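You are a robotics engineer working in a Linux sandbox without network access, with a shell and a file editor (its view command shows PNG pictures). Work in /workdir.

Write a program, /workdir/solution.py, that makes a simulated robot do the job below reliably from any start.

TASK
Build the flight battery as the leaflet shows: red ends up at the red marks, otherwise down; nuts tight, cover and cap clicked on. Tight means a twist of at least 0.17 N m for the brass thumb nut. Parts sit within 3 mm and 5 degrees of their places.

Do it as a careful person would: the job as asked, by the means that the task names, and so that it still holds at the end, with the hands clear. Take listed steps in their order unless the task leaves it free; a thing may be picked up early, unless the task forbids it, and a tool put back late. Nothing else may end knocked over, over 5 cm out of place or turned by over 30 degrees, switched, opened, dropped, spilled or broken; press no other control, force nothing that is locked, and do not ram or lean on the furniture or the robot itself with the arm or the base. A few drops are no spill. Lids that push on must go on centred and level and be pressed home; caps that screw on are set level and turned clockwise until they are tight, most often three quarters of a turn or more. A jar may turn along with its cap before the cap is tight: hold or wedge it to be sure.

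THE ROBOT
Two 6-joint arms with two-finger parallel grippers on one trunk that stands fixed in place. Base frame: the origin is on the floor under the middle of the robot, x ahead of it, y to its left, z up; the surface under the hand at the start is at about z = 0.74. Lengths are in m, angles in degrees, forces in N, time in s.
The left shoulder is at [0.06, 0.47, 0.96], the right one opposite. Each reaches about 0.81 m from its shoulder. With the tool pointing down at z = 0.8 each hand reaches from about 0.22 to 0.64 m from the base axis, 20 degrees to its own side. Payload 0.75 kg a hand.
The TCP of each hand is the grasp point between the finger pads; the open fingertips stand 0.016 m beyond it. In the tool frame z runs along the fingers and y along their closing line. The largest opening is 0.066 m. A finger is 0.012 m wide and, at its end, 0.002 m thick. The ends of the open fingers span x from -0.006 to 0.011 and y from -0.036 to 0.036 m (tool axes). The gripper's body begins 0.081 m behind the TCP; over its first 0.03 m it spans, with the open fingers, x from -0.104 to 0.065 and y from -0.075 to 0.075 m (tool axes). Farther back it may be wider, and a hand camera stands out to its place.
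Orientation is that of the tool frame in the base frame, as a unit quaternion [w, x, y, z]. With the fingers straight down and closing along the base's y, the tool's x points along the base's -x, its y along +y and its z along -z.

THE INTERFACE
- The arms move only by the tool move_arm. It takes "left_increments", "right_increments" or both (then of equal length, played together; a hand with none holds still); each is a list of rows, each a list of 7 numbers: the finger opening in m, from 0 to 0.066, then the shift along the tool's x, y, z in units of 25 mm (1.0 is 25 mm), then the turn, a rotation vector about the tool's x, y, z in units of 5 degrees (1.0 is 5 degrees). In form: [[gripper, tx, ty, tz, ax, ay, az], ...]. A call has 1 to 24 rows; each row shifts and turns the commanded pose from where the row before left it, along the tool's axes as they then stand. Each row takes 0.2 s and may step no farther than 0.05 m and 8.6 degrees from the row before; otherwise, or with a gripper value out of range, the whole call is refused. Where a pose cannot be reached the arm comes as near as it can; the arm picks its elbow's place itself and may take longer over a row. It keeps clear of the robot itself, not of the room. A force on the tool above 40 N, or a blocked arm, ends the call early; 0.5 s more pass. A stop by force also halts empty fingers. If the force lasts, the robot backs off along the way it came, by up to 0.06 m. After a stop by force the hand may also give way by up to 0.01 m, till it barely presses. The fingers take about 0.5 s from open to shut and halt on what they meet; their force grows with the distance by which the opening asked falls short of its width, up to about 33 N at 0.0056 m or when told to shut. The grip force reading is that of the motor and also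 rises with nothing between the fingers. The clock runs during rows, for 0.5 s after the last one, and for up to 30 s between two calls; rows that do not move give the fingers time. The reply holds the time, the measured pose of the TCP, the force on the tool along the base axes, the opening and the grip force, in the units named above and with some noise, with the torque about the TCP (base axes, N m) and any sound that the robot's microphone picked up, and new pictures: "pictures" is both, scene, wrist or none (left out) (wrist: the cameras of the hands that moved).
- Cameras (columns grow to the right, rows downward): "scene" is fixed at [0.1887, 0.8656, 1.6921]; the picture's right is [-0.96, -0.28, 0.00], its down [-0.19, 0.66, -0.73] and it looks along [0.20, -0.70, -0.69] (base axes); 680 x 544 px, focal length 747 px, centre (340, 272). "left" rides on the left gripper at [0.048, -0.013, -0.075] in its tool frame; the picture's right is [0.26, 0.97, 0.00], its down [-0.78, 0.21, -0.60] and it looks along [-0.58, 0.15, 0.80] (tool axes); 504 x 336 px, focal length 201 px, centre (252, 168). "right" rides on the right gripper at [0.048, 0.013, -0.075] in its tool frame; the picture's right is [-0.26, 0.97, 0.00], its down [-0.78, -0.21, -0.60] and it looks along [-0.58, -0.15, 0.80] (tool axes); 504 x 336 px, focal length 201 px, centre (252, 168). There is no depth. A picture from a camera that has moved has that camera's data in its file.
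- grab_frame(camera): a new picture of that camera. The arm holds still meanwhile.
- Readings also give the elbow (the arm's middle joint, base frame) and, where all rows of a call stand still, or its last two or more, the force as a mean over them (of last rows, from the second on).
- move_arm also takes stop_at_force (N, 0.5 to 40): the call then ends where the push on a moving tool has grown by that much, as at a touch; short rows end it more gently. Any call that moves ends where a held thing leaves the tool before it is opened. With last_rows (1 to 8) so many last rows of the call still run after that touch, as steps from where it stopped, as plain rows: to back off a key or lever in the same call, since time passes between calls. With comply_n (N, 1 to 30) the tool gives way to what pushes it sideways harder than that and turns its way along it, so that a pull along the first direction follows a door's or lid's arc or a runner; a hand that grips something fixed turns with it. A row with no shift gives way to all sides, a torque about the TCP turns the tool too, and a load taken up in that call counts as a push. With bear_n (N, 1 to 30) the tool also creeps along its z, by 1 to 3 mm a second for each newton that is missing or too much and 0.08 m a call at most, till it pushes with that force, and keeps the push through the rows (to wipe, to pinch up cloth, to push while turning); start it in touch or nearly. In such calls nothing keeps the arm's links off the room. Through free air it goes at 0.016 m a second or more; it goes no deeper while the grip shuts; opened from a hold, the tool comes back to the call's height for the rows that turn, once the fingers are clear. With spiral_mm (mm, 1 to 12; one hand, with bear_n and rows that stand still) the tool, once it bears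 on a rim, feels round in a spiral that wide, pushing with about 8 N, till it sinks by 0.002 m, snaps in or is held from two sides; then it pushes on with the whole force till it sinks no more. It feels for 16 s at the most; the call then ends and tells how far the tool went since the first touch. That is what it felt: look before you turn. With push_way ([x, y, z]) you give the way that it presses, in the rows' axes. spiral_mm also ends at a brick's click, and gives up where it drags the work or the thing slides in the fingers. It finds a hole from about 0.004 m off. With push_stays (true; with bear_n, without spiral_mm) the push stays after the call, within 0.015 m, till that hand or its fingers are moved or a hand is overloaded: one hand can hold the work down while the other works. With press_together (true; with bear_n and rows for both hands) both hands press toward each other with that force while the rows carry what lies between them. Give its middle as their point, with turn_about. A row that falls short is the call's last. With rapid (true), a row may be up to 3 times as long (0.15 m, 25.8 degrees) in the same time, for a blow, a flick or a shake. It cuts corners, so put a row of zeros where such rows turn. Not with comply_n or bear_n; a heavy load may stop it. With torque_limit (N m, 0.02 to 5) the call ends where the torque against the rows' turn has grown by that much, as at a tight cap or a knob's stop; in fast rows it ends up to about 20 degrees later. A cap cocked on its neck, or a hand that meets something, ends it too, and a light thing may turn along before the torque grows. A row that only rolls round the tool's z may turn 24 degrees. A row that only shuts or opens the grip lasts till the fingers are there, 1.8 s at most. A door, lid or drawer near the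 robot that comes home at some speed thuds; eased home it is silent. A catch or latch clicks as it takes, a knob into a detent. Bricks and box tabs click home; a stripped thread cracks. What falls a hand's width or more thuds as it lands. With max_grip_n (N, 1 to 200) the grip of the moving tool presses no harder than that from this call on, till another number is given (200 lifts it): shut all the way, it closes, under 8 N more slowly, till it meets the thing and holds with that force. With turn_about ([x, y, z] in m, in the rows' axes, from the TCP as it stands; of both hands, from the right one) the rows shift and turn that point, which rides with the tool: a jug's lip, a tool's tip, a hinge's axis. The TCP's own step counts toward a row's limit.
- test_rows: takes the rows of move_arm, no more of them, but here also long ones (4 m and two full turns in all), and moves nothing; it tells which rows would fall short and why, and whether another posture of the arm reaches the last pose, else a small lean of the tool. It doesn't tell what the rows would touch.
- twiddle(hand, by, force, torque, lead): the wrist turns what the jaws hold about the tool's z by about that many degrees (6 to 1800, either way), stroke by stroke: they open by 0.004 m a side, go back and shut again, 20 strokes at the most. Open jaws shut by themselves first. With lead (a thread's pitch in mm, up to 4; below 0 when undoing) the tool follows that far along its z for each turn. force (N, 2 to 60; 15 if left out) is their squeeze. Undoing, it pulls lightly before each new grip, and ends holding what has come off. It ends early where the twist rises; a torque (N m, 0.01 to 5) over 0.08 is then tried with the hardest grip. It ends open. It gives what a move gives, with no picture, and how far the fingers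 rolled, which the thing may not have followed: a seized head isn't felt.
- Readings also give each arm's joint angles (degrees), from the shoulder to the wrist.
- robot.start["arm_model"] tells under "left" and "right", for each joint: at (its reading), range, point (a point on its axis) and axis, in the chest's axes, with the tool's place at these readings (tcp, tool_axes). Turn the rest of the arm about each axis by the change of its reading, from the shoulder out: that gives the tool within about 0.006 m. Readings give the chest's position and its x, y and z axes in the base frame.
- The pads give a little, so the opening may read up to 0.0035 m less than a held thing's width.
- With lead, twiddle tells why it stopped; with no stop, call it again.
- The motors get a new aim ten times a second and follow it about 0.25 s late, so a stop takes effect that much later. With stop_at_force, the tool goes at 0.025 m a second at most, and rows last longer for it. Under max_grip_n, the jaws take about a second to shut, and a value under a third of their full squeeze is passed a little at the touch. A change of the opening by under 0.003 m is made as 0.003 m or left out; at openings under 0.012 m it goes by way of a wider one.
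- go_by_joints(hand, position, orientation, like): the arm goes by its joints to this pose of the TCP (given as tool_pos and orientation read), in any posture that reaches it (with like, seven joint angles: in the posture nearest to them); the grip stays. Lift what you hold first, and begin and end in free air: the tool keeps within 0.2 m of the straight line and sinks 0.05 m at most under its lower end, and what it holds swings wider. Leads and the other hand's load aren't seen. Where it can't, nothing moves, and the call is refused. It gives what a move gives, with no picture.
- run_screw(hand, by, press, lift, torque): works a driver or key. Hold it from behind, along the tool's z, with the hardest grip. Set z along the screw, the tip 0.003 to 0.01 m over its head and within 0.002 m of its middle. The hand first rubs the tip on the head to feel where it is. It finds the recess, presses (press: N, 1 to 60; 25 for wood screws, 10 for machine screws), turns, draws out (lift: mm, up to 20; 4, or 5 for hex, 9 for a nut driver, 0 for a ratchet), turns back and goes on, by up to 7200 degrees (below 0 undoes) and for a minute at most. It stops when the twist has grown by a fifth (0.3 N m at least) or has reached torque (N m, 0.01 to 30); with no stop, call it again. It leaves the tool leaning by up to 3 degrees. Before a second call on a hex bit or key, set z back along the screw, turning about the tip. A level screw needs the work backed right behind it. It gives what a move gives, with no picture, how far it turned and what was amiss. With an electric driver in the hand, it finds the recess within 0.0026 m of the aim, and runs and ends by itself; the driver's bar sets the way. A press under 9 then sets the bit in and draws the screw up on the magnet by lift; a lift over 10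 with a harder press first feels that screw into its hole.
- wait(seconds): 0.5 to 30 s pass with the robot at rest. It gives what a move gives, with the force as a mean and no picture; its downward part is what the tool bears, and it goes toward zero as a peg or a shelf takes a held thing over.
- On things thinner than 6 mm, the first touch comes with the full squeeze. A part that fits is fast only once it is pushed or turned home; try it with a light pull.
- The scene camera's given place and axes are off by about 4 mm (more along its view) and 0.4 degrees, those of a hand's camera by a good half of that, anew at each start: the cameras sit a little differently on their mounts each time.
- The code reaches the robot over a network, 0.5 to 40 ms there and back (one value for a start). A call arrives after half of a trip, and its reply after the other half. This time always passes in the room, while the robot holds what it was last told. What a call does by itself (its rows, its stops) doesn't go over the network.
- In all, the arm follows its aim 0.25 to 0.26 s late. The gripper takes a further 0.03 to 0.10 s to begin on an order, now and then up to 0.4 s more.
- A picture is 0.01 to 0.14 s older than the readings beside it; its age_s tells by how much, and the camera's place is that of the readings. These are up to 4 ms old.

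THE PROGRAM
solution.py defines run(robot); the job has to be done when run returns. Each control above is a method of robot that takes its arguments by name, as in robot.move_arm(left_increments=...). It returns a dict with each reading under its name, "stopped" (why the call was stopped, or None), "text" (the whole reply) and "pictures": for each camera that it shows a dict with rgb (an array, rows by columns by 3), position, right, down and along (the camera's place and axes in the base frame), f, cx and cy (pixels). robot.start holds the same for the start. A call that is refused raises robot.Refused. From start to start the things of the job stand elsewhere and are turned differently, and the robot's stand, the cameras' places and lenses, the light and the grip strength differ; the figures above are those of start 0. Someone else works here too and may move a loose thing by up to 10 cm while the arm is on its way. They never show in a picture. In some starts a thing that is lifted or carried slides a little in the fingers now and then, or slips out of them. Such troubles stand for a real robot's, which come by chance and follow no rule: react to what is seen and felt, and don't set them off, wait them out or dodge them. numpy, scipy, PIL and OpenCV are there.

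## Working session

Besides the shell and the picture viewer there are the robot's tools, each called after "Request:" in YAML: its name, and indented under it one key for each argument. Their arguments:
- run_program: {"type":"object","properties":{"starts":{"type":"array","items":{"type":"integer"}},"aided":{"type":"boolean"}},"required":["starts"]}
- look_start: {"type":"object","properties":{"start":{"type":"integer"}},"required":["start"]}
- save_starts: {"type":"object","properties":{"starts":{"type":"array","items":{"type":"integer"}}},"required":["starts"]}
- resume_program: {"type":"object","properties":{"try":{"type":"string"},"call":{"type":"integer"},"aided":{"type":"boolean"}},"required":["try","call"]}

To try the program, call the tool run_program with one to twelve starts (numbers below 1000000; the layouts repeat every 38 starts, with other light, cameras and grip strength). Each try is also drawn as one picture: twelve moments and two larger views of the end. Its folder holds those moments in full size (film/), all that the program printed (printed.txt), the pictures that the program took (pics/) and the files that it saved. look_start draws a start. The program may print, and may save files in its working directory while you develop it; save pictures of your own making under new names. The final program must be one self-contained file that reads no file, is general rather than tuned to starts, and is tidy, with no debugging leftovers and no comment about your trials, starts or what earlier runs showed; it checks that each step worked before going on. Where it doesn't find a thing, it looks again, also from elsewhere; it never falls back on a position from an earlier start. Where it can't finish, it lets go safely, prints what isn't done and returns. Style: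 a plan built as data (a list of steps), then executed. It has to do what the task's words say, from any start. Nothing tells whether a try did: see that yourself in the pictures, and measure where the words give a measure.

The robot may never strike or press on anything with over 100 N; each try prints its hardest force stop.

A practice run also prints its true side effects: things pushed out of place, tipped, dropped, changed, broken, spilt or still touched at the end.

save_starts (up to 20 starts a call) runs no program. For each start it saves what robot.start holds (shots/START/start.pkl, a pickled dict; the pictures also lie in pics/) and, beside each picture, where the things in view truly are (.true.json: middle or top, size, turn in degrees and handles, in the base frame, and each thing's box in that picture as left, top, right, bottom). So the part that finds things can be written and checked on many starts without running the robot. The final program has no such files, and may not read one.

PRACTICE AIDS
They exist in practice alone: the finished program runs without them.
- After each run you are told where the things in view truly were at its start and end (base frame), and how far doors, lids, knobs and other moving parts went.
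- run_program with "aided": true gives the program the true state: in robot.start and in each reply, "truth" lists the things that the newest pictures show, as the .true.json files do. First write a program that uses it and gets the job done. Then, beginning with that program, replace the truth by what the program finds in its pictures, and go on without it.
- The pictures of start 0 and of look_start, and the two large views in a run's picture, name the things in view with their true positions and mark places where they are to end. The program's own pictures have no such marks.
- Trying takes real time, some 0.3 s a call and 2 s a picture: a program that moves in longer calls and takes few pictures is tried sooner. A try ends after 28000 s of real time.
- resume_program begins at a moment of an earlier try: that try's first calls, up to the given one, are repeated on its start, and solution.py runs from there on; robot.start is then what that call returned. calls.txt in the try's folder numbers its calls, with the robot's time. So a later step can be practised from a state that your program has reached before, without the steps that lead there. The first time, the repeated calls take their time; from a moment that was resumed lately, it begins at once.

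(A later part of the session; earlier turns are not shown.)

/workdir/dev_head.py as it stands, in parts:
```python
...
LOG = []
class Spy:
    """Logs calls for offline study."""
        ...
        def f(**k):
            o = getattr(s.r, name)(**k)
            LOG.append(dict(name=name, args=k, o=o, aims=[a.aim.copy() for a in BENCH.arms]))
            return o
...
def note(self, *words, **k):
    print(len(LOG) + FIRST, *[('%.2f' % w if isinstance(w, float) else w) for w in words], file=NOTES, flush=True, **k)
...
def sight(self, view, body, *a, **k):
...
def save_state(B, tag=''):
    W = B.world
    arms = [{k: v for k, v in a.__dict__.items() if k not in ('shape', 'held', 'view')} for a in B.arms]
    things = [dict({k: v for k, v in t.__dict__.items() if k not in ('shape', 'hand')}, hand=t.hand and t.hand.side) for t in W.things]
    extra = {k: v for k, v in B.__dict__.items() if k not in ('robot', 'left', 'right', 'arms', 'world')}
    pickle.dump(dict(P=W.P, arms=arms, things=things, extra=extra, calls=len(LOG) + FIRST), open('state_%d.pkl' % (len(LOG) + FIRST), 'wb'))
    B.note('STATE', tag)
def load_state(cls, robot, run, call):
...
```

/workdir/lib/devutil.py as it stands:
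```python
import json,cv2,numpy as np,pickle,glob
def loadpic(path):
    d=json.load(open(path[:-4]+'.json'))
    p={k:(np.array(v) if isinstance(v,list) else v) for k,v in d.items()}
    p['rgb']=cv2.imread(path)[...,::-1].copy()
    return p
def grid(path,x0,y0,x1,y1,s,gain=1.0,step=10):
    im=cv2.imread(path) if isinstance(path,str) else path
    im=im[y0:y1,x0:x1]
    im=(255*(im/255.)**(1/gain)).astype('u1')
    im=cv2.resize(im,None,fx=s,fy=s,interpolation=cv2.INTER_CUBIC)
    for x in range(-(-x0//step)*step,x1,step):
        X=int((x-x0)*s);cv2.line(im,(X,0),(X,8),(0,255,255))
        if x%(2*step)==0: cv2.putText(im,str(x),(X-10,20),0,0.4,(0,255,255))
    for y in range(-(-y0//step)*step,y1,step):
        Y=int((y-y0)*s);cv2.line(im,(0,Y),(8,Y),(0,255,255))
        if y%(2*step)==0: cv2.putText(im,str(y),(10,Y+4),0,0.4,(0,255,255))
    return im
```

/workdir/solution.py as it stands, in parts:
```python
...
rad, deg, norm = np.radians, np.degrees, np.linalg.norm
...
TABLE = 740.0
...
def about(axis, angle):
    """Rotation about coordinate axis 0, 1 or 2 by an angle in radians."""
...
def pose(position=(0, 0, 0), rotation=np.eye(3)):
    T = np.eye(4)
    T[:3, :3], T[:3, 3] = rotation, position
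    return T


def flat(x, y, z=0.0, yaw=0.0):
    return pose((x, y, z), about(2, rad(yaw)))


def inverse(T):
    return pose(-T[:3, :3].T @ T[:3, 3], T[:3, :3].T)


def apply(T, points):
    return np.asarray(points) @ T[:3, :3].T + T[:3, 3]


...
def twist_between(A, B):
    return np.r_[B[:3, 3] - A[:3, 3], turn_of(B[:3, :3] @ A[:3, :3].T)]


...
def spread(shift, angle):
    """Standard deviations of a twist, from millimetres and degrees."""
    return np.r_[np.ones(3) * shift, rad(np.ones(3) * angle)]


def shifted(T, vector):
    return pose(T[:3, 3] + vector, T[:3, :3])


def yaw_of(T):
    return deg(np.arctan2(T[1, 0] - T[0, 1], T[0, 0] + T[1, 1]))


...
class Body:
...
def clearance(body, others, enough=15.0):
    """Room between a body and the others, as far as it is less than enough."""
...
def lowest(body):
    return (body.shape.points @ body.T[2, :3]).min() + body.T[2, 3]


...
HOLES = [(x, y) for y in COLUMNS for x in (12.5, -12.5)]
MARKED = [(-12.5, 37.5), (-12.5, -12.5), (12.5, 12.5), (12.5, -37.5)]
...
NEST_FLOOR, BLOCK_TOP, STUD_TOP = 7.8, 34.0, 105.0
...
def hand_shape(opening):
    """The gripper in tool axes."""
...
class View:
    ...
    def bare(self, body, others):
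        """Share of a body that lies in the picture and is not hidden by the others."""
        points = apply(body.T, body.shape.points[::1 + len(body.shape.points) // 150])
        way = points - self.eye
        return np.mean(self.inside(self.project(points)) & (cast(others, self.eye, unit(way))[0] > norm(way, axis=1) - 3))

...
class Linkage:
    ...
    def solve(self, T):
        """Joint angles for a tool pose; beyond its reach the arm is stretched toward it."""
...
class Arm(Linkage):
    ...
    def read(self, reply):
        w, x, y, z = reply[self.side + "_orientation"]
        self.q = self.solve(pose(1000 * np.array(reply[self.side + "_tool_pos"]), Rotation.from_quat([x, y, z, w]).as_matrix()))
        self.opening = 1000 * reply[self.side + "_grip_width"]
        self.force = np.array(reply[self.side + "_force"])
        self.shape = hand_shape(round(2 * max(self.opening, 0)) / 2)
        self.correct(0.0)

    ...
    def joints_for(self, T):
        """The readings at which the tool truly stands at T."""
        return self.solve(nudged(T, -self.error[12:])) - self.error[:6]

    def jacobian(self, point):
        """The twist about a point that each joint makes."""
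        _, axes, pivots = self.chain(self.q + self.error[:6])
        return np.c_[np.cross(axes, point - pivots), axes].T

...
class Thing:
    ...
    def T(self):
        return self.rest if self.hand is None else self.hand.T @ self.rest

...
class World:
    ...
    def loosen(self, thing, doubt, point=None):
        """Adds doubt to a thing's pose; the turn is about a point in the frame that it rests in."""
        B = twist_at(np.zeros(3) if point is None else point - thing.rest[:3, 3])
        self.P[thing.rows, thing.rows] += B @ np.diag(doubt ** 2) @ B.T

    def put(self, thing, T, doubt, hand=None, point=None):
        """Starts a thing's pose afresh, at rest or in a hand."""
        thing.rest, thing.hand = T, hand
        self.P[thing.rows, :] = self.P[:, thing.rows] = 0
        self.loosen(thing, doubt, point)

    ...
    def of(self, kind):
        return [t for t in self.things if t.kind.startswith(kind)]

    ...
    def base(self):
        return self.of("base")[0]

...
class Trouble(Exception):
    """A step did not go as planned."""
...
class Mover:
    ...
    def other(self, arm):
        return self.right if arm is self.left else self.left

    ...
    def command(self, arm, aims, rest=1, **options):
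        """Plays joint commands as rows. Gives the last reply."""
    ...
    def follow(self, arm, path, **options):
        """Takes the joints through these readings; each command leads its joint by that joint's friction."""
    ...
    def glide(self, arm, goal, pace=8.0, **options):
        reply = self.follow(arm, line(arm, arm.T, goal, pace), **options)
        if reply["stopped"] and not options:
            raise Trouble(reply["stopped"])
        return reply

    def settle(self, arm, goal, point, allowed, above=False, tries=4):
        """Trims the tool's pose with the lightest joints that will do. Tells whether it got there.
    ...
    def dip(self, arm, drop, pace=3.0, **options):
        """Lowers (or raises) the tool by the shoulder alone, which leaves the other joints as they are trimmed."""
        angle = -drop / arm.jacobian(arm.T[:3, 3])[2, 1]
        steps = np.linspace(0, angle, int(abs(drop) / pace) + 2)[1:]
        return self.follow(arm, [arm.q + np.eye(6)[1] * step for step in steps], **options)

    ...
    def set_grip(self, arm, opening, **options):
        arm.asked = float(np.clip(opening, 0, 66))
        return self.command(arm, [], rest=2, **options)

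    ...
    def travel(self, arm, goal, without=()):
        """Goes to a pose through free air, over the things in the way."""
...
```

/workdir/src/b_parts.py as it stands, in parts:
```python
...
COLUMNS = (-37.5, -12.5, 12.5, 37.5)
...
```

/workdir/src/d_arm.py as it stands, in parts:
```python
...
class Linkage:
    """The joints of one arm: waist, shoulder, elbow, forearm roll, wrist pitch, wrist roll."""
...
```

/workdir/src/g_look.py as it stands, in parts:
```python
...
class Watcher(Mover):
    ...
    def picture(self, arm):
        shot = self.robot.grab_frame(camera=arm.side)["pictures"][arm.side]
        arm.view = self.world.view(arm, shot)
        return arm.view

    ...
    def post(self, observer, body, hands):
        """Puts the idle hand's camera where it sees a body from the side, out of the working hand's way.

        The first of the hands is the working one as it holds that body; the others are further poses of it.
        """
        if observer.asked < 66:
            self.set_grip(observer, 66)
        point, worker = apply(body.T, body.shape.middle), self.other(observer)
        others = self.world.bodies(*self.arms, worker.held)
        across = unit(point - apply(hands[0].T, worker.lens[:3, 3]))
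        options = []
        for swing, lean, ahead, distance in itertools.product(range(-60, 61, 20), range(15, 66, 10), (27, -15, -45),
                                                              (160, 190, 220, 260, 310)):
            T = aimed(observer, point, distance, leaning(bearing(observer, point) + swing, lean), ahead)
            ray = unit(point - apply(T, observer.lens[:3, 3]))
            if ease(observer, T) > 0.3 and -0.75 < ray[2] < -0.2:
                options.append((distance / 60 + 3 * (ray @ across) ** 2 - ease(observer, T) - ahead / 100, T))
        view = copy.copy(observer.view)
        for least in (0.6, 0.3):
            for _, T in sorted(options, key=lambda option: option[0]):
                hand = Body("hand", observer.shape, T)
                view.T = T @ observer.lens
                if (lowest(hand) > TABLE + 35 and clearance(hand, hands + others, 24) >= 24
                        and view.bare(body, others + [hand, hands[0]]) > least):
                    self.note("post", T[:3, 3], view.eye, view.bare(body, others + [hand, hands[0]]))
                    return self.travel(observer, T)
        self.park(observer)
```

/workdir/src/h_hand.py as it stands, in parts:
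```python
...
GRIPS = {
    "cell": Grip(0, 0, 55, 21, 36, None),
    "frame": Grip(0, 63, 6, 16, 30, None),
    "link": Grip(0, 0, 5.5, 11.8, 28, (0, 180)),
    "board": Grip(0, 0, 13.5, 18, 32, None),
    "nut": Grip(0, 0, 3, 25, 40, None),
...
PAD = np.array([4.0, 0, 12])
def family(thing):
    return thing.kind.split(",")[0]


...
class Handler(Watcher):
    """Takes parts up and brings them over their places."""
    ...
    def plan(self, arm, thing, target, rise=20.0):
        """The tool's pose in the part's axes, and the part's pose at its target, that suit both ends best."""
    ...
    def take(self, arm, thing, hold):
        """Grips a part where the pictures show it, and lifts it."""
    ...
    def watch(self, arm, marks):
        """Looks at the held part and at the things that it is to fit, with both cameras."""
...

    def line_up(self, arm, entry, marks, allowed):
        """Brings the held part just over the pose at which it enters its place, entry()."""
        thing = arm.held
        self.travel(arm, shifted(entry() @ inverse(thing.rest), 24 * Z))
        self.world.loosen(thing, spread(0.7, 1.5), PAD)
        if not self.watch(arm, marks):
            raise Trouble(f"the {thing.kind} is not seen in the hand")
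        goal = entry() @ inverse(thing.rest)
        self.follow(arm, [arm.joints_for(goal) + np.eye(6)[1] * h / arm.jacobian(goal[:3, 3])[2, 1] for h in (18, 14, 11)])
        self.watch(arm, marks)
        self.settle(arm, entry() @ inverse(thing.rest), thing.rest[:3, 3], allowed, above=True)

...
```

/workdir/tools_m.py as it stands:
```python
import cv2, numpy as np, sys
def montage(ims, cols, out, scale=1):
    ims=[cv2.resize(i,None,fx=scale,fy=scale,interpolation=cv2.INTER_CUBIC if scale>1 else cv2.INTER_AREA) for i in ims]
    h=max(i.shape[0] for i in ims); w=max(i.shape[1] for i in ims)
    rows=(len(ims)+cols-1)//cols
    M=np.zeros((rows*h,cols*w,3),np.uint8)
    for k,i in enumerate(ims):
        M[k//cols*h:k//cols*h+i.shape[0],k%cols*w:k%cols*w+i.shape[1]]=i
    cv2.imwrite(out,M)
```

View /workdir/start0/pics/000_scene.png

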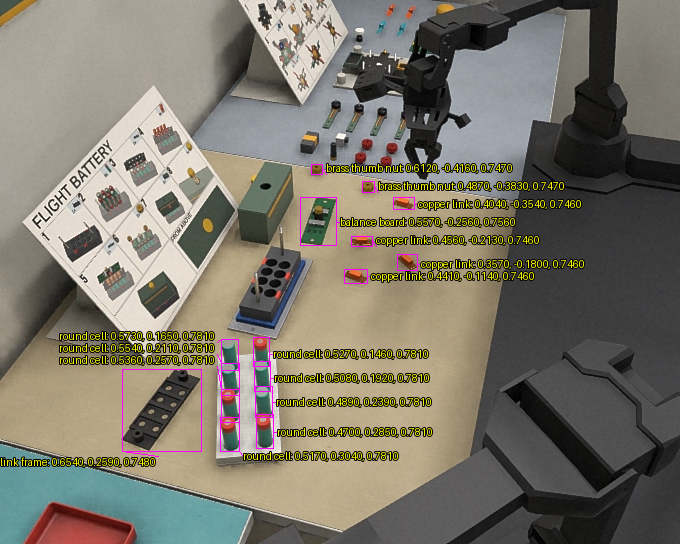

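```bash
cd /workdir && ls runs runs/017_start0 | head -80; grep STATE runs/017_start0/notes.txt; cat lib/dev.py lib/replay.py; ls shots/0 shots/0/pics; cat shots/0/pics/*scene*.true.json | head -c 3500
```

```text
runs:
002_start1
003_start0
005_start0
006_start0
007_start0
008_start0
009_start0
009_start5
010_start0
010_start3
011_start0
012_start0
012_start5
013_start0
014_start0
015_start0
016_start0
017_start0

runs/017_start0:
calls.txt
film
film.png
fit_0045_l_cell_up.jpg
fit_0047_l_cell_up.jpg
fit_0052_l_cell_up.jpg
fit_0058_l_base.jpg
fit_0058_l_cell_up.jpg
fit_0058_r_base.jpg
fit_0058_r_cell_up.jpg
fit_0061_l_base.jpg
fit_0061_l_cell_up.jpg
fit_0061_r_base.jpg
fit_0061_r_cell_up.jpg
fit_0066_l_base.jpg
fit_0066_l_cell_up.jpg
fit_0067_r_base.jpg
fit_0067_r_cell_up.jpg
fit_0071_l_cell_down.jpg
fit_0073_l_cell_down.jpg
fit_0077_l_cell_down.jpg
fit_0083_l_base.jpg
fit_0083_l_cell_down.jpg
fit_0083_r_base.jpg
fit_0083_r_cell_down.jpg
fit_0086_l_base.jpg
fit_0086_l_cell_down.jpg
fit_0086_r_base.jpg
fit_0086_r_cell_down.jpg
fit_0093_l_base.jpg
fit_0093_l_cell_down.jpg
fit_0094_r_base.jpg
fit_0094_r_cell_down.jpg
fit_0097_l_cell_down.jpg
fit_0099_l_cell_down.jpg
fit_0104_l_cell_down.jpg
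fit_0109_l_base.jpg
fit_0109_l_cell_down.jpg
fit_0109_r_base.jpg
fit_0109_r_cell_down.jpg
fit_0112_l_base.jpg
fit_0112_l_cell_down.jpg
fit_0112_r_base.jpg
fit_0112_r_cell_down.jpg
fit_0118_l_base.jpg
fit_0118_l_cell_down.jpg
fit_0119_r_base.jpg
fit_0123_l_cell_up.jpg
fit_0125_l_cell_up.jpg
fit_0129_l_cell_up.jpg
fit_0135_l_base.jpg
fit_0135_l_cell_up.jpg
fit_0135_r_base.jpg
fit_0135_r_cell_up.jpg
fit_0138_l_base.jpg
fit_0138_l_cell_up.jpg
fit_0138_r_base.jpg
fit_0138_r_cell_up.jpg
fit_0147_l_base.jpg
61 STATE hover
67 STATE cell
87 STATE hover
94 STATE cell
113 STATE hover
119 STATE cell
142 STATE hover
148 STATE cell
170 STATE hover
177 STATE cell
199 STATE hover
205 STATE cell
224 STATE hover
import sys,glob,json,pickle,os
sys.path.insert(0,'/workdir');sys.path.insert(0,'/workdir/lib')
exec(''.join(open(f).read() for f in sorted(glob.glob('/workdir/src/[a-y]_*.py'))))
from devutil import loadpic,grid
from tools_m import montage
np.set_printoptions(precision=2,suppress=True,linewidth=160)
def overlay(view,edges,off=None,trust=None,box=None,s=4,gain=1.4,pad=12):
    if box is None:
        lo=np.maximum(edges.pixel.min(0)-pad,0).astype(int);hi=np.minimum(edges.pixel.max(0)+pad,view.size).astype(int)
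    else: lo,hi=np.array(box[:2]),np.array(box[2:])
    if s<0: s=-s/max(hi-lo)
    im=np.clip(view.rgb[lo[1]:hi[1],lo[0]:hi[0],::-1],0,255)
    im=cv2.resize((255*(im/255)**(1/gain)).astype('u1'),None,fx=s,fy=s,interpolation=cv2.INTER_CUBIC)
    for i in range(len(edges)):
        p=(edges.pixel[i]+0.5-lo)*s-0.5
        c=(0,255,0) if trust is None or (trust[i]>0.3 and abs(off[i])<0.7) else (0,0,255) if trust[i]>0.3 else (255,0,255)
        cv2.circle(im,tuple(np.round(p*16).astype(int)),14,c,-1,cv2.LINE_AA,4)
    return im
def world_twist(c):
    B=np.eye(6);B[:3,3:]=np.cross(np.eye(3),c);return B   # twist about c -> twist about origin
exec(open('/workdir/lib/dev.py').read())
os.makedirs('/tmp/dev',exist_ok=True);os.chdir('/tmp/dev');exec(open('/workdir/dev_head.py').read());os.chdir('/workdir');SHOW=False
Mover.note=lambda s,*w,**k:print(*[('%.2f' % x if isinstance(x, float) else x) for x in w],**k)
class Fake:
    class Refused(Exception): pass
    def __init__(s,f=None):
        if f: s.start,s.log=pickle.load(open(f,'rb'))
        s.i=0
    def __getattr__(s,name):
        def f(**k):
            l=s.log[s.i];s.i+=1;assert l['name']==name,(s.i,name,l['name']);return l['o']
        return f
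shots/0:
pics
start.pkl

shots/0/pics:
000_left.json
000_left.png
000_left.true.json
000_right.json
000_right.png
000_right.true.json
000_scene.json
000_scene.png
000_scene.true.json
{"time_s": 0.0, "things": [{"name": "round cell", "centre": [0.47, 0.285, 0.781], "size": [0.021, 0.021, 0.07], "yaw": 112.0, "tilt": 0, "foot_top_z": [0.746, 0.816], "box": [256, 414, 273, 448]}, {"name": "round cell", "centre": [0.517, 0.304, 0.781], "size": [0.021, 0.021, 0.07], "yaw": 112.0, "tilt": 0, "foot_top_z": [0.746, 0.816], "box": [220, 417, 239, 451]}, {"name": "round cell", "centre": [0.489, 0.239, 0.781], "size": [0.021, 0.021, 0.07], "yaw": 112.0, "tilt": 180, "foot_top_z": [0.746, 0.816], "box": [255, 386, 272, 417]}, {"name": "round cell", "centre": [0.536, 0.257, 0.781], "size": [0.021, 0.021, 0.07], "yaw": 112.0, "tilt": 0, "foot_top_z": [0.746, 0.816], "box": [221, 389, 239, 422]}, {"name": "round cell", "centre": [0.508, 0.192, 0.781], "size": [0.021, 0.021, 0.07], "yaw": 112.0, "tilt": 180, "foot_top_z": [0.746, 0.816], "box": [254, 361, 270, 391]}, {"name": "round cell", "centre": [0.554, 0.211, 0.781], "size": [0.021, 0.021, 0.07], "yaw": 112.0, "tilt": 180, "foot_top_z": [0.746, 0.816], "box": [221, 363, 239, 395]}, {"name": "round cell", "centre": [0.527, 0.146, 0.781], "size": [0.021, 0.021, 0.07], "yaw": 112.0, "tilt": 0, "foot_top_z": [0.746, 0.816], "box": [253, 337, 269, 366]}, {"name": "round cell", "centre": [0.573, 0.165, 0.781], "size": [0.021, 0.021, 0.07], "yaw": 112.0, "tilt": 180, "foot_top_z": [0.746, 0.816], "box": [221, 339, 238, 370]}, {"name": "link frame", "centre": [0.654, 0.259, 0.748], "size": [0.148, 0.049, 0.017], "yaw": -97.0, "tilt": 0, "foot_top_z": [0.74, 0.757], "box": [122, 369, 201, 451]}, {"name": "copper link", "centre": [0.441, -0.114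, 0.746], "size": [0.016, 0.041, 0.013], "yaw": -103.0, "tilt": 0, "foot_top_z": [0.74, 0.753], "box": [344, 269, 367, 283]}, {"name": "copper link", "centre": [0.456, -0.213, 0.746], "size": [0.016, 0.041, 0.013], "yaw": -78.0, "tilt": 0, "foot_top_z": [0.74, 0.753], "box": [351, 236, 372, 246]}, {"name": "copper link", "centre": [0.357, -0.18, 0.746], "size": [0.016, 0.041, 0.013], "yaw": -128.0, "tilt": 0, "foot_top_z": [0.74, 0.753], "box": [397, 254, 417, 270]}, {"name": "copper link", "centre": [0.404, -0.354, 0.746], "size": [0.016, 0.041, 0.013], "yaw": -99.0, "tilt": 0, "foot_top_z": [0.74, 0.753], "box": [393, 197, 414, 209]}, {"name": "balance board", "centre": [0.557, -0.256, 0.756], "size": [0.148, 0.044, 0.033], "yaw": -85.0, "tilt": 0, "foot_top_z": [0.74, 0.773], "box": [300, 197, 336, 245]}, {"name": "brass thumb nut", "centre": [0.487, -0.383, 0.747], "size": [0.025, 0.025, 0.014], "yaw": -71.0, "tilt": 0, "foot_top_z": [0.74, 0.754], "box": [362, 181, 374, 192]}, {"name": "brass thumb nut", "centre": [0.612, -0.416, 0.747], "size": [0.025, 0.025, 0.014], "yaw": -109.0, "tilt": 0, "foot_top_z": [0.74, 0.754], "box": [311, 164, 322, 174]}]}
```

```bash
cd /workdir && python3 - <<'E'
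import re
s=open('src/h_hand.py').read()
a=s.index('    def line_up(')
s=s[:a]+'''    def hover(self, arm, entry, point, marks, allowed):
        """Lines the held part up just over the pose at which it enters its place, entry()."""
        thing = arm.held
        self.world.loosen(thing, spread(0.4, 0.7), PAD)
        if not self.watch(arm, marks):
            raise Trouble(f"the {thing.kind} is not seen in the hand")
        goal = entry() @ inverse(thing.rest)
        height = (arm.T - goal)[2, 3]
        if height > 14:
            self.follow(arm, [arm.joints_for(goal) + np.eye(6)[1] * h / arm.jacobian(goal[:3, 3])[2, 1]
                              for h in np.linspace(height, 11, 4)[1:]])
            self.watch(arm, marks)
        self.settle(arm, entry() @ inverse(thing.rest), apply(thing.rest, point), allowed, above=True)

    def stir(self, arm, point, middle, radius, swing=0.0):
        """Takes a point of the tool round a level spiral with the wrist joints alone, and then to its middle.

        Meanwhile the tool swings to and fro about the upright by up to swing degrees.
        """
        here = apply(arm.T, point)
        J = arm.jacobian(here)[[0, 1, 5], 3:]
        angles = np.linspace(0, 4 * np.pi, 15)[1:]
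        size = radius * np.minimum(1, 0.3 + angles / angles[-1])
        path = np.c_[size * np.cos(angles), size * np.sin(angles), rad(swing) * np.sin(angles / 2)]
        changes = np.linalg.solve(J, (np.vstack([path, 0 * Z]) + (middle - here) * (1, 1, 0)).T).T
        return self.command(arm, [arm.aim + np.r_[0, 0, 0, change] for change in changes])

    def feel(self, arm, entry, point, depth, swing=0.0):
        """Lowers the held part lightly, and stirs it till its point has sunk that deep. Tells whether it has."""
        thing = arm.held

        def height():
            return (apply(thing.T, point) - apply(entry(), point))[2]

        self.dip(arm, height() + depth + 2.5)
        for radius in (1.5, 2.5, 3.5):
            self.note("feel", apply(inverse(entry()) @ thing.T, point) - point, deg(twist_between(entry(), thing.T)[3:]))
            if height() < -depth:
                return True
            self.stir(arm, apply(thing.rest, point), apply(entry(), point), radius / (1 + swing), swing * radius)
        self.note("feel end", apply(inverse(entry()) @ thing.T, point) - point, deg(twist_between(entry(), thing.T)[3:]))
        return height() < -depth

    def insert(self, arm, entry, point, marks, allowed, stages):
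        """Gets the held part into its place; where it stays on a rim, it is lifted and lined up anew."""
        thing = arm.held
        self.travel(arm, shifted(entry() @ inverse(thing.rest), 24 * Z))
        self.world.loosen(thing, spread(0.6, 1.3), PAD)
        for _ in range(8):
            self.hover(arm, entry, point, marks, allowed)
            if all(self.feel(arm, entry, point, *stage) for stage in stages):
                return
            self.dip(arm, (apply(thing.T, point) - apply(entry(), point))[2] - 12)
        raise Trouble(f"the {thing.kind} does not go into its place")

    def let_go(self, arm, T, doubt, opening):
        thing, arm.held = arm.held, None
        self.set_grip(arm, opening)
        self.world.put(thing, T, doubt)
        return thing
'''
open('src/h_hand.py','w').write(s)
s=open('src/g_look.py').read()
s=s.replace('''        view = copy.copy(observer.view)
        for least''','''        options.append((-np.inf, observer.T))
        view = copy.copy(observer.view)
        for least''')
s=s.replace('''                if (lowest(hand) > TABLE + 35 and clearance(hand, hands + others, 24) >= 24
                        and view.bare(body, others + [hand, hands[0]]) > least):''','''                if (lowest(hand) > TABLE + 35 and clearance(hand, hands + others, 22) >= 22 and norm(point - view.eye) < 315
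                        and view.bare(body, others + [hand, hands[0]]) > least):''')
s=s.replace("return self.travel(observer, T)","return None if T is observer.T else self.travel(observer, T)")
open('src/g_look.py','w').write(s)
E
cat > jobs.py <<'E'

CELL_TOP = 73.7
def check(B, thing):
    W = B.world
    for eye in B.arms:
        v = B.picture(eye); W.sight(v, W.base); B.note('seated', thing.kind, W.sight(v, thing), v.share, apply(inverse(W.base.T), thing.T[:3, 3]), deg(twist_between(W.base.T, thing.T)[3:]), W.base.T[:3,3])
    W.loosen(W.base, spread((.3,.3,.02),(.02,.02,.15)))

def observe(B, arm, thing, hold, target):
    hands = [Body('hand', hand_shape(GRIPS[family(thing)].opening), shifted(target @ hold, z * Z)) for z in (15, -25, 60)]
    hands += [Body(thing.kind, thing.shape, shifted(target, z * Z)) for z in (0, 40)]
    B.post(B.other(arm), Body(thing.kind, thing.shape, shifted(target, 15 * Z)), hands)

def cell_step(B, x, y):
    arm, W = B.left, B.world
    kind = "cell, red up" if (x, y) in MARKED else "cell, red down"
    cell = min((c for c in W.of(kind) if not c.placed), key=lambda c: norm(c.T[:2, 3] - arm.shoulder[:2]))
    hold, target = B.plan(arm, cell, W.base.T @ flat(x, y, BLOCK_TOP - 9), 35)
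    yaw = yaw_of(inverse(W.base.T) @ target)
    entry = lambda: W.base.T @ flat(x, y, BLOCK_TOP, yaw)
    observe(B, arm, cell, hold, entry())
    B.take(arm, cell, hold)
    B.glide(arm, shifted(arm.T, 30 * Z), 6)
    B.insert(arm, entry, 0 * Z, [W.base], spread((0.8, 0.8, 1), (2, 2, 10)), [(2.5,)])
    B.glide(arm, shifted(entry() @ inverse(cell.rest), -9 * Z), 3)
    B.let_go(arm, W.base.T @ flat(x, y, 3.7), spread((.4, .4, 1), 1), 29)
    cell.placed = True
    B.glide(arm, shifted(arm.T, 30 * Z), 6)
    check(B, cell)
    save_state(B, 'cell')

def plate_step(B, kind, arm, seat):
    W = B.world
    thing = W.of(kind)[0]
    hold, target = B.plan(arm, thing, W.base.T @ flat(0, 0, seat), 55)
    tilt = pose((0, 63, 0), about(0, rad(-1.6))) @ pose((0, -63, 0))
    entry = lambda: W.base.T @ flat(0, 0, STUD_TOP) @ tilt
    observe(B, arm, thing, hold, entry())
    B.take(arm, thing, hold)
    B.glide(arm, shifted(arm.T, 30 * Z), 6)
    save_state(B, 'lifted')
    B.insert(arm, entry, 63 * Y, [W.base], spread((0.7, 0.7, 1), (0.6, 1.5, 0.6)), [(2.0,), (11.0, 1.0)])
    save_state(B, 'on')
    B.glide(arm, W.base.T @ flat(0, 0, seat) @ inverse(thing.rest), 2.5)
    B.note('down', apply(inverse(W.base.T), thing.T[:3, 3]), deg(twist_between(W.base.T, thing.T)[3:]))
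    B.let_go(arm, W.base.T @ flat(0, 0, seat), spread((.3, .3, 2), (1, 1, .3)), 28)
    thing.placed = True
    B.glide(arm, shifted(arm.T, 35 * Z), 6)
    check(B, thing)
    save_state(B, kind)

def main(robot, resume, work):
    global BENCH
    robot = Spy(robot); start = robot.start
    BENCH = B = load_state(Handler, robot, *resume) if resume else Handler(robot)
    t = time.process_time()
    try: work(B)
    except Trouble as e: print('TROUBLE', e)
    finally: pickle.dump((start, LOG), open('log.pkl', 'wb')); save_state(B, 'end')
    print(len(LOG), time.process_time() - t)
E
cat > build.sh <<'E'
#!/bin/sh
cd /workdir; cat src/[a-y]_*.py dev_head.py jobs.py $1 > solution.py; python3 -m py_compile solution.py
E
cat > ex.py <<'E'
def work(B):
    for x, y in HOLES[6:]: cell_step(B, x, y)
    plate_step(B, 'frame', B.left, CELL_TOP)
def run(robot): main(robot, ('017', 205), work)
E
./build.sh ex.py; sed -n '200,210p' runs/017_start0/calls.txt | cut -c1-200
```

```text
200 295.1 s move_arm
201 296.2 s move_arm
202 297.4 s move_arm
203 299.3 s move_arm
204 299.3 s grab_frame
205 299.4 s grab_frame
206 300.7 s move_arm
207 304.9 s move_arm
208 304.9 s grab_frame
209 306.1 s move_arm
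210 306.1 s grab_frame
```

Request:
resume_program:
  try: "017_start0"
  call: 205

```text
start 0: the program ran to its end; ended at 304 s after 2 calls; force stops 0; side effects: none; picture: runs/018_start0/film.png
truly, at the start (base frame, m): round cell middle [0.47, 0.285, 0.781], turned 112.0 degrees; round cell middle [0.517, 0.304, 0.781], turned 112.0 degrees; round cell middle [0.489, 0.239, 0.781], turned 112.0 degrees; round cell middle [0.536, 0.257, 0.781], turned 112.0 degrees; round cell middle [0.508, 0.192, 0.781], turned 112.0 degrees; round cell middle [0.554, 0.211, 0.781], turned 112.0 degrees; round cell middle [0.527, 0.146, 0.781], turned 112.0 degrees; round cell middle [0.573, 0.165, 0.781], turned 112.0 degrees; link frame middle [0.654, 0.259, 0.748], turned -97.0 degrees; copper link middle [0.441, -0.114, 0.746], turned -103.0 degrees; copper link middle [0.456, -0.213, 0.746], turned -78.0 degrees; copper link middle [0.357, -0.18, 0.746], turned -128.0 degrees; copper link middle [0.404, -0.354, 0.746], turned -99.0 degrees; balance board middle [0.557, -0.256, 0.756], turned -85.0 degrees; brass thumb nut middle [0.487, -0.383, 0.747], turned -71.0 degrees; brass thumb nut middle [0.612, -0.416, 0.747], turned -109.0 degrees
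truly, at the end (base frame, m): round cell middle [0.563, -0.042, 0.786], turned -174.0 degrees; round cell middle [0.564, -0.068, 0.786], turned 148.0 degrees; round cell middle [0.588, -0.018, 0.786], turned -173.0 degrees; round cell middle [0.588, -0.044, 0.786], turned 42.0 degrees; round cell middle [0.563, -0.019, 0.786], turned 163.0 degrees; round cell middle [0.527, 0.146, 0.781], turned 112.0 degrees; round cell middle [0.573, 0.165, 0.781], turned 112.0 degrees; link frame middle [0.654, 0.259, 0.748], turned -97.0 degrees; copper link middle [0.456, -0.213, 0.746], turned -78.0 degrees; copper link middle [0.357, -0.18, 0.746], turned -128.0 degrees; copper link middle [0.404, -0.354, 0.746], turned -99.0 degrees; balance board middle [0.557, -0.256, 0.756], turned -85.0 degrees; brass thumb nut middle [0.487, -0.383, 0.747], turned -71.0 degrees; battery cover middle [0.659, -0.237, 0.78], turned -89.0 degrees; battery base middle [0.576, -0.031, 0.799], turned -90.0 degrees; battery leaflet middle [0.815, -0.031, 0.873], turned -90.0 degrees
TROUBLE no free way for the left hand
2 0.46061203500000003
```

```bash
cd /workdir && cat runs/018_start0/notes.txt | cut -c1-200; grep post runs/017_start0/notes.txt; tail -3 runs/018_start0/calls.txt
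```

```text
205 plan 35 -84 -48 1.14 0.50
205 plan 40 -108 -48 1.12 0.90
205 plan 45 -108 -48 1.11 1.00
205 plan 50 -108 -60 1.10 1.03
205 plan 55 -108 -72 1.09 0.68
205 plan 60 -108 -72 1.08 0.68
205 post [570.8  -57.75 919.73] [ 546.5  -139.97  940.89] 0.60
207 STATE end
41 post [ 544.54 -147.7   894.23] [ 517.44 -231.08  885.14] 0.82
205 299.4 s grab_frame
206 303.2 s move_arm
207 304.3 s move_arm
```

View /workdir/runs/018_start0/film.png

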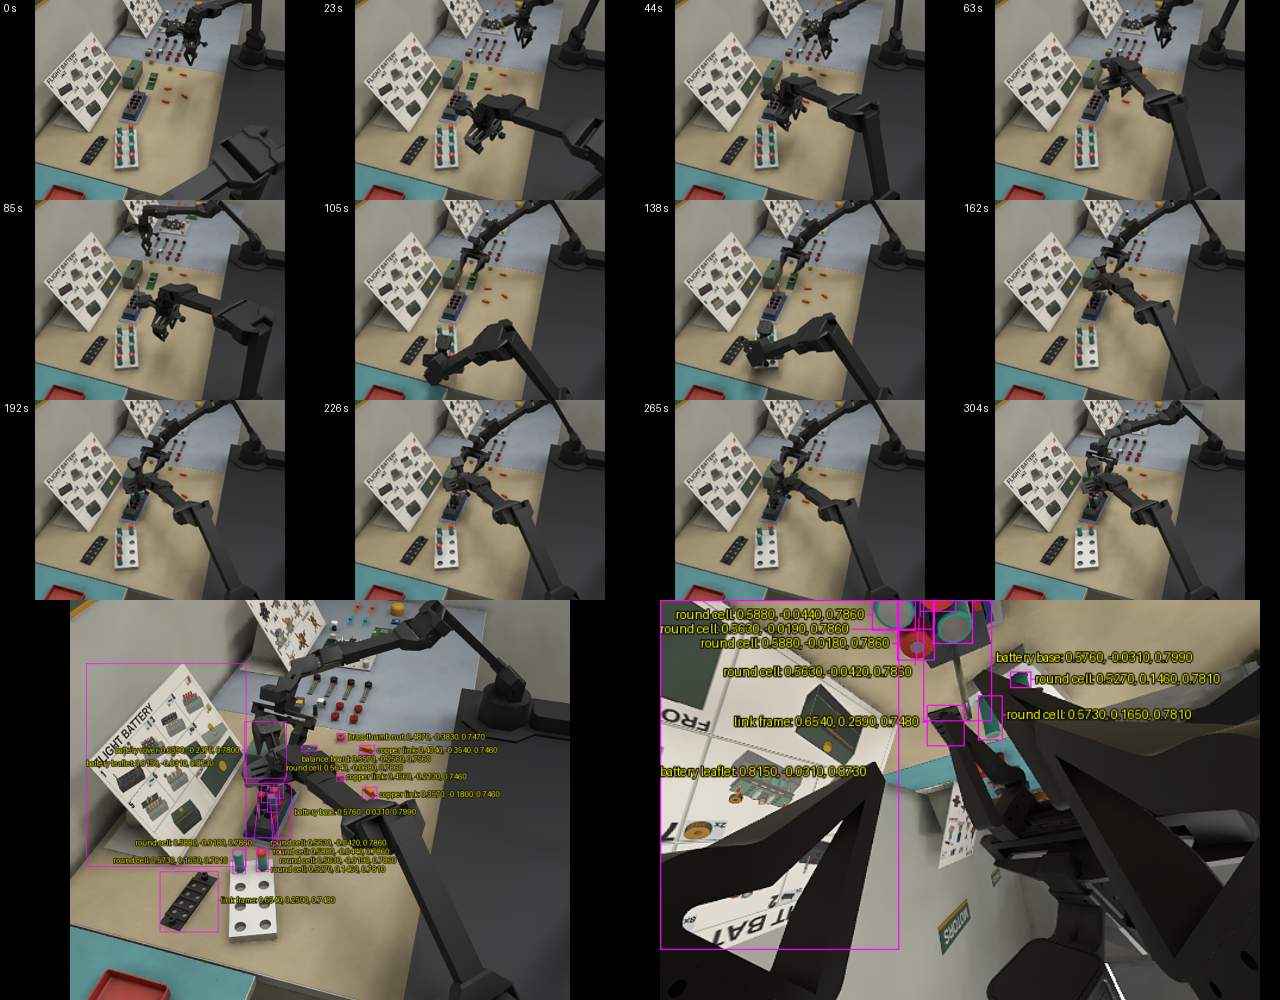

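```bash
cd /workdir && python3 - <<'E'
s=open('jobs.py').read()
s=s.replace("    observe(B, arm, cell, hold, entry())\n","")
s=s.replace("for z in (15, -25, 60)]","for z in (15, -25, 60, 105)] + [arm]")
open('jobs.py','w').write(s)
E
./build.sh ex.py
```

```text
(no output)
```

Request:
resume_program:
  try: "017_start0"
  call: 205

```text
start 0: the program ran to its end; ended at 402 s after 83 calls; force stops 0; side effects: none; picture: runs/019_start0/film.png
truly, at the start (base frame, m): round cell middle [0.47, 0.285, 0.781], turned 112.0 degrees; round cell middle [0.517, 0.304, 0.781], turned 112.0 degrees; round cell middle [0.489, 0.239, 0.781], turned 112.0 degrees; round cell middle [0.536, 0.257, 0.781], turned 112.0 degrees; round cell middle [0.508, 0.192, 0.781], turned 112.0 degrees; round cell middle [0.554, 0.211, 0.781], turned 112.0 degrees; round cell middle [0.527, 0.146, 0.781], turned 112.0 degrees; round cell middle [0.573, 0.165, 0.781], turned 112.0 degrees; link frame middle [0.654, 0.259, 0.748], turned -97.0 degrees; copper link middle [0.441, -0.114, 0.746], turned -103.0 degrees; copper link middle [0.456, -0.213, 0.746], turned -78.0 degrees; copper link middle [0.357, -0.18, 0.746], turned -128.0 degrees; copper link middle [0.404, -0.354, 0.746], turned -99.0 degrees; balance board middle [0.557, -0.256, 0.756], turned -85.0 degrees; brass thumb nut middle [0.487, -0.383, 0.747], turned -71.0 degrees; brass thumb nut middle [0.612, -0.416, 0.747], turned -109.0 degrees
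truly, at the end (base frame, m): round cell middle [0.588, -0.068, 0.786], turned 146.0 degrees; round cell middle [0.563, -0.042, 0.786], turned -174.0 degrees; round cell middle [0.564, -0.068, 0.786], turned 147.0 degrees; round cell middle [0.588, -0.018, 0.786], turned -173.0 degrees; round cell middle [0.588, -0.044, 0.786], turned 42.0 degrees; round cell middle [0.563, -0.018, 0.786], turned 162.0 degrees; round cell middle [0.563, 0.007, 0.786], turned -162.0 degrees; round cell middle [0.588, 0.007, 0.786], turned 149.0 degrees; link frame middle [0.576, -0.03, 0.829], turned -90.0 degrees; copper link middle [0.456, -0.213, 0.746], turned -78.0 degrees; copper link middle [0.357, -0.18, 0.746], turned -128.0 degrees; copper link middle [0.404, -0.354, 0.746], turned -99.0 degrees; balance board middle [0.557, -0.256, 0.756], turned -85.0 degrees; brass thumb nut middle [0.487, -0.383, 0.747], turned -71.0 degrees; brass thumb nut middle [0.612, -0.416, 0.747], turned -109.0 degrees; battery cover middle [0.659, -0.237, 0.78], turned -89.0 degrees
83 4.112992328
```

```bash
cd /workdir && grep -v plan runs/019_start0/notes.txt | cut -c1-220; cat tools_m.py
```

```text
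208 seen 0.97 [574.66 167.63 746.2 ]
210 settle 0 -15.08 210 [ 1.97 -0.26  0.   -0.88 -0.62  0.15]
211 settle 1 -13.97 211 [-0.71 -0.98  0.   -0.76 -0.02 -0.16]
212 settle 0 1.69 212 [-0.1  -0.81  1.69 -0.45  0.32  0.06]
213 at grip True 0.91 [-0.1   0.37 -1.87  0.01 -0.   -0.  ]
214 shut 19.50 [ 0.39  0.49 -1.99  0.01 -0.    0.  ]
218 watch left base True 0.87 0.98; 218 watch left cell, red down True 0.89 0.16; 218 watch right base True 0.81 0.30; 218 watch right cell, red down True 0.85 0.59; 218 
221 watch left base True 0.75 1.72; 221 watch left cell, red down True 0.87 0.48; 221 watch right base True 0.81 0.04; 221 watch right cell, red down True 0.90 0.04; 221 
221 settle 0 -12.86 221 [-1.9   0.4   0.   -0.2   0.56  0.21]
222 settle 1 -10.58 222 [-1.82 -0.64  0.   -0.09  0.16 -0.4 ]
223 settle 2 -9.84 223 [-0.71 -0.95  0.   -0.17 -0.18 -0.53]
224 settle 3 -6.67 224 [ 1.9  -0.39  0.   -0.33 -0.54  0.02]
225 settle 4 -7.43 225 [ 1.27  0.17 -0.   -0.04 -0.49 -0.04]
226 feel [-0.89  0.08 -3.57] [-0.32  0.4   0.13]
230 seated cell, red down True 0.86 [12.46 37.62  3.39] [-0.11 -0.27 -0.  ] [577.99 -27.91 747.39]
231 seated cell, red down None None [12.46 37.62  3.39] [-0.11 -0.27 -0.  ] [577.99 -27.92 747.39]
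231 STATE cell
234 seen 0.97 [528.43 148.66 746.21]
236 settle 0 -14.86 236 [ 1.65 -1.12  0.   -1.02 -0.42  0.21]
237 settle 1 -13.42 237 [ 1.43 -0.69  0.   -0.6  -0.01  0.42]
238 settle 2 -14.09 238 [-1.99  0.88  0.   -0.06  0.64 -0.3 ]
239 settle 3 -13.37 239 [-0.08  0.28  0.   -0.21  0.42  0.2 ]
240 settle 0 0.11 240 [-1.88 -0.55  0.11 -0.42  0.99 -0.06]
241 settle 1 0.32 241 [-0.11 -0.16  0.32 -0.17  0.47  0.19]
242 at grip True 0.80 [ 0.1  -0.14 -0.74  0.   -0.01 -0.  ]
243 shut 19.80 [ 0.02 -0.13 -0.63  0.   -0.01 -0.  ]
248 watch left base True 0.76 3.64; 248 watch left cell, red up True 0.79 0.59; 248 watch right base True 0.76 0.60; 248 watch right cell, red up True 0.95 0.89; 248 
251 watch left base True 0.75 2.79; 251 watch left cell, red up True 0.70 0.30; 251 watch right base True 0.78 0.36; 251 watch right cell, red up True 0.93 0.57; 251 
251 settle 0 -9.69 251 [-1.31  3.24  0.    0.69  0.   -0.21]
252 settle 1 -7.66 252 [ 0.47  0.26  0.   -0.05 -0.49 -0.08]
253 feel [ 0.94  0.04 -5.47] [ 0.41  0.44 -0.01]
257 seated cell, red up True 0.93 [-12.54  37.71   3.75] [-0.03 -0.37  0.04] [578.1  -28.18 747.31]
258 seated cell, red up True 0.97 [-12.42  37.73   3.59] [-0.   -0.29  0.02] [578.05 -28.18 747.32]
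258 STATE cell
258 post [ 546.48 -151.    900.11] [ 518.82 -234.39  890.98] 1.00
262 seen 0.94 [654.55 262.39 740.23]
264 settle 0 -14.07 264 [ 3.94  0.33  0.   -0.36 -0.58  0.24]
265 settle 1 -15.00 265 [ 0.77 -0.12  0.   -0.45  0.26 -0.01]
266 settle 0 -2.23 266 [-0.98  0.94 -2.23 -0.21  0.61  0.42]
267 settle 1 -2.00 267 [-0.98  0.77 -2.   -0.06  0.2  -0.14]
268 settle 2 -1.92 268 [-0.98  0.73 -1.92 -0.33  0.01 -0.32]
269 settle 3 -2.10 269 [-0.65  0.17 -2.1  -0.46 -0.33 -0.31]
270 settle 4 -1.65 270 [-1.56  0.11 -1.65 -0.07  0.48 -0.16]
271 at grip True 0.95 [ 1.4  -0.37  1.44  0.   -0.01  0.  ]
272 shut 14.60 [ 1.6  -1.45  1.92  0.   -0.01  0.  ]
273 STATE lifted
276 watch left base True 0.62 1.15; 276 watch left frame True 0.82 0.13; 276 watch right base True 0.71 0.18; 276 watch right frame True 0.91 0.78; 276 
279 watch left base True 0.63 0.55; 279 watch left frame True 0.82 0.13; 279 watch right base True 0.69 0.09; 279 watch right frame True 0.84 0.73; 279 
279 settle 0 -9.82 279 [-0.28  0.84  0.    0.01  0.42  0.05]
280 settle 1 -6.82 280 [ 0.28 -0.16  0.   -0.04  0.3   0.  ]
281 feel [-1.02  1.14 -5.1 ] [ 0.33 -0.02  0.31]
282 feel [-1.51  1.51 -8.5 ] [0.51 0.18 0.37]
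283 feel [ -0.45   1.88 -12.87] [0.55 0.17 0.29]
283 STATE on
284 down [ 3.23 -0.68 89.63] [-1.05 -1.13  0.32]
287 seated frame True 0.81 [ 0.24  0.27 73.08] [-0.08  0.05 -0.09] [578.02 -28.35 747.26]
288 seated frame True 0.81 [ 0.15  0.41 73.23] [-0.06  0.06 -0.07] [578.08 -28.4  747.25]
288 STATE frame
288 STATE end
import cv2, numpy as np, sys
def montage(ims, cols, out, scale=1):
    ims=[cv2.resize(i,None,fx=scale,fy=scale,interpolation=cv2.INTER_CUBIC if scale>1 else cv2.INTER_AREA) for i in ims]
    h=max(i.shape[0] for i in ims); w=max(i.shape[1] for i in ims)
    rows=(len(ims)+cols-1)//cols
    M=np.zeros((rows*h,cols*w,3),np.uint8)
    for k,i in enumerate(ims):
        M[k//cols*h:k//cols*h+i.shape[0],k%cols*w:k%cols*w+i.shape[1]]=i
    cv2.imwrite(out,M)
```

```bash
cd /workdir && cat > t.py <<'E'
import sys
exec(open('lib/dev.py').read())
run, first = sys.argv[1], int(sys.argv[2])
start, L = pickle.load(open(glob.glob('runs/%s_start*/log.pkl' % run)[0], 'rb'))
side = sys.argv[3]
for n in range(int(sys.argv[4]), int(sys.argv[5]) + 1):
    l = L[n - first - 1]; o = l['o']
    if l['name'] == 'grab_frame': continue
    K = Linkage((60, 470 if side == 'left' else -470, 960))
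    w, x, y, z = o[side + '_orientation']
    q = K.solve(pose(1000 * np.array(o[side + '_tool_pos']), Rotation.from_quat([x, y, z, w]).as_matrix()))
    aim = l['aims'][side == 'right']
    print(n, l['name'], len(l['args'].get(side + '_increments', [])), 't', o['time_s'], 'pos', 1000 * np.array(o[side + '_tool_pos']), 'lag', deg(q - aim), 'F', o[side + '_force'], 'M', o[side+'_wrist_torque'], 'w', o[side + '_grip_width'], o['stopped'], o.get('sound', ''))
    if len(sys.argv) > 6: print('   ', [x for x in o['text'].split('\n') if not x.startswith(('left_', 'right_', 'chest', 'time'))])
E
cp t.py lib/calls.py; python3 lib/calls.py 019 205 left 280 286 t
```

```text
280 move_arm 3 t 389.9 pos [570.9  26.3 885.6] lag [-0.36  0.69  0.85 -0.06 -0.43  0.48] F [2.6, -1.5, 2.1] M [0.13, 0.14, -0.06] w 0.0146 None 
    ["left joints allow a turn about the tool's z of: [180.0, -160.0]"]
281 move_arm 5 t 391.5 pos [569.7  27.5 873.7] lag [-0.42  0.58  1.03  0.35 -0.54 -0.13] F [-9.5, 9.1, 2.0] M [-0.09, -0.01, -0.08] w 0.0146 None 
    ["left joints allow a turn about the tool's z of: [180.0, -160.0]"]
282 move_arm 4 t 392.8 pos [569.3  27.7 870.3] lag [-0.45  0.19  1.04  0.43 -0.55 -0.26] F [-1.0, 0.4, 3.2] M [0.02, -0.15, -0.12] w 0.0146 None 
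    ["left joints allow a turn about the tool's z of: [180.0, -160.0]"]
283 move_arm 16 t 396.5 pos [570.3  27.9 865.9] lag [-0.35  0.66  1.    0.28 -0.39  0.03] F [-0.9, 0.6, 2.8] M [0.0, 0.11, -0.14] w 0.0146 None 
    ["left joints allow a turn about the tool's z of: [180.0, -160.0]"]
284 move_arm 9 t 398.8 pos [572.8  25.4 862.4] lag [ 0.37 -0.89  1.46  0.14 -0.32 -0.06] F [-13.2, 14.1, 12.2] M [0.19, 0.35, 0.09] w 0.0146 None 
    ["left joints allow a turn about the tool's z of: [180.0, -160.0]"]
285 move_arm 2 t 399.9 pos [569.6  24.9 847.4] lag [ 0.08  0.44  1.39  0.57 -0.3  -0.43] F [-10.4, 12.7, 1.9] M [-0.09, -0.07, -0.09] w 0.0276 None 
    ["left joints allow a turn about the tool's z of: [180.0, -160.0]"]
286 move_arm 7 t 401.8 pos [568.7  24.9 880.5] lag [ 0.03  2.31  1.39 -0.12 -0.45 -0.05] F [0.0, -1.1, -5.4] M [-0.12, -0.11, 0.02] w 0.0276 None 
    ["left joints allow a turn about the tool's z of: [180.0, -160.0]"]
```

```bash
cd /workdir && cat > lib/m.py <<'E'
import sys,glob,cv2
sys.path.insert(0,'/workdir')
from tools_m import montage
fs=[f for p in sys.argv[3:] for f in sorted(glob.glob(p))]
print([f.split('/')[-1] for f in fs])
montage([cv2.imread(f) for f in fs], int(sys.argv[1]), '/workdir/v/m.png', float(sys.argv[2]))
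E
python3 lib/m.py 4 0.8 'runs/019_start0/fit_027[19]*' 'runs/019_start0/fit_028[78]*frame*'; ls runs/019_start0/pics | tail -5
```

```text
['fit_0271_l_frame.jpg', 'fit_0279_l_base.jpg', 'fit_0279_l_frame.jpg', 'fit_0279_r_base.jpg', 'fit_0279_r_frame.jpg', 'fit_0287_l_frame.jpg', 'fit_0288_r_frame.jpg']
318_right.png
327_left.json
327_left.png
328_right.json
328_right.png
```

View /workdir/v/m.png

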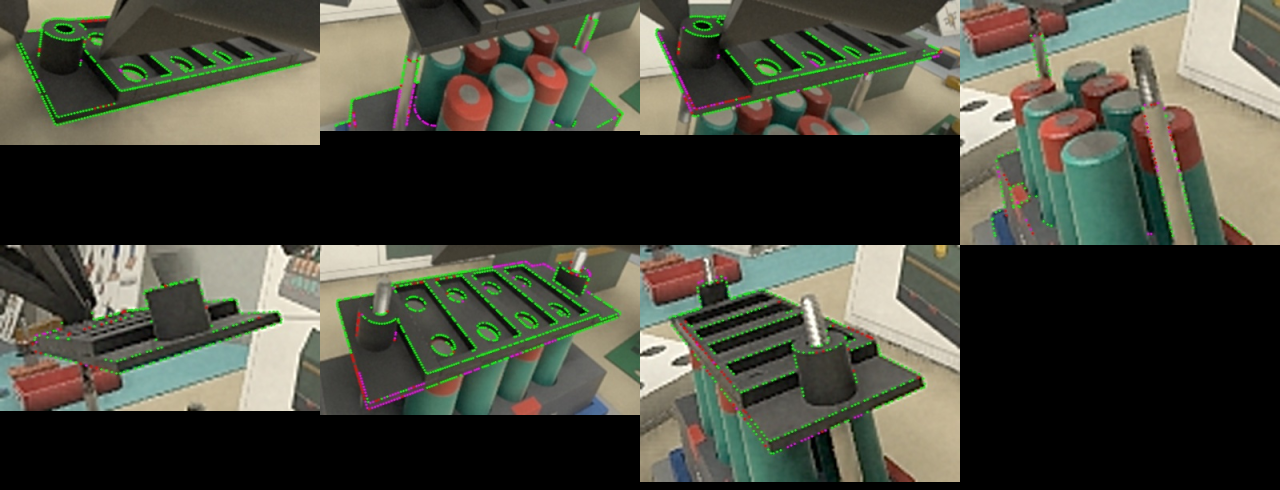

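```bash
cd /workdir && python3 - <<'E'
s=open('src/h_hand.py').read()
s=s.replace('''    def let_go(''','''    def lower(self, arm, target):
        """Takes the held part down to a pose in short steps, as far as it goes freely."""
        goal = target @ inverse(arm.held.rest)
        for _ in range(8):
            left = (arm.T - goal)[2, 3]
            if left < 1.2:
                break
            self.glide(arm, shifted(goal, max(left - 8, -1) * Z), 3)
            self.note("lower", apply(inverse(target), arm.held.T[:3, 3]), deg(twist_between(target, arm.held.T)[3:]))
            if left - (arm.T - goal)[2, 3] < 1:
                break

    def let_go(''')
open('src/h_hand.py','w').write(s)
s=open('jobs.py').read()
s=s.replace("CELL_TOP = 73.7","CELL_TOP = 73.2")
s=s.replace("    B.glide(arm, W.base.T @ flat(0, 0, seat) @ inverse(thing.rest), 2.5)\n","    B.lower(arm, W.base.T @ flat(0, 0, seat))\n")
s=s.replace("def main(",'''def link_step(B, y):
    arm, W = B.right, B.world
    frame = W.of('frame')[0]
    thing = min((c for c in W.of('link') if not c.placed), key=lambda c: norm(c.T[:2, 3] - W.base.T[:2, 3]))
    hold, target = B.plan(arm, thing, frame.T @ flat(0, y, 2.9), 30)
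    entry = lambda: frame.T @ flat(0, y, 7.5)
    observe(B, arm, thing, hold, entry())
    B.take(arm, thing, hold)
    B.glide(arm, shifted(arm.T, 20 * Z), 6)
    B.insert(arm, entry, 0 * Z, [frame], spread((0.9, 0.9, 1), (2, 2, 1.5)), [(3.0,)])
    B.let_go(arm, frame.T @ flat(0, y, 2.9), spread((.7, .7, 1), (1, 1, 2)), 20)
    thing.placed = True
    B.glide(arm, shifted(arm.T, 30 * Z), 6)
    check(B, thing)
    save_state(B, 'link')

def main(''')
open('jobs.py','w').write(s)
E
cat > ex.py <<'E'
def work(B):
    for y in COLUMNS[::-1]: link_step(B, y)
    plate_step(B, 'board', B.right, CELL_TOP + 17)
def run(robot): main(robot, ('019', 288), work)
E
./build.sh ex.py
```

```text
(no output)
```

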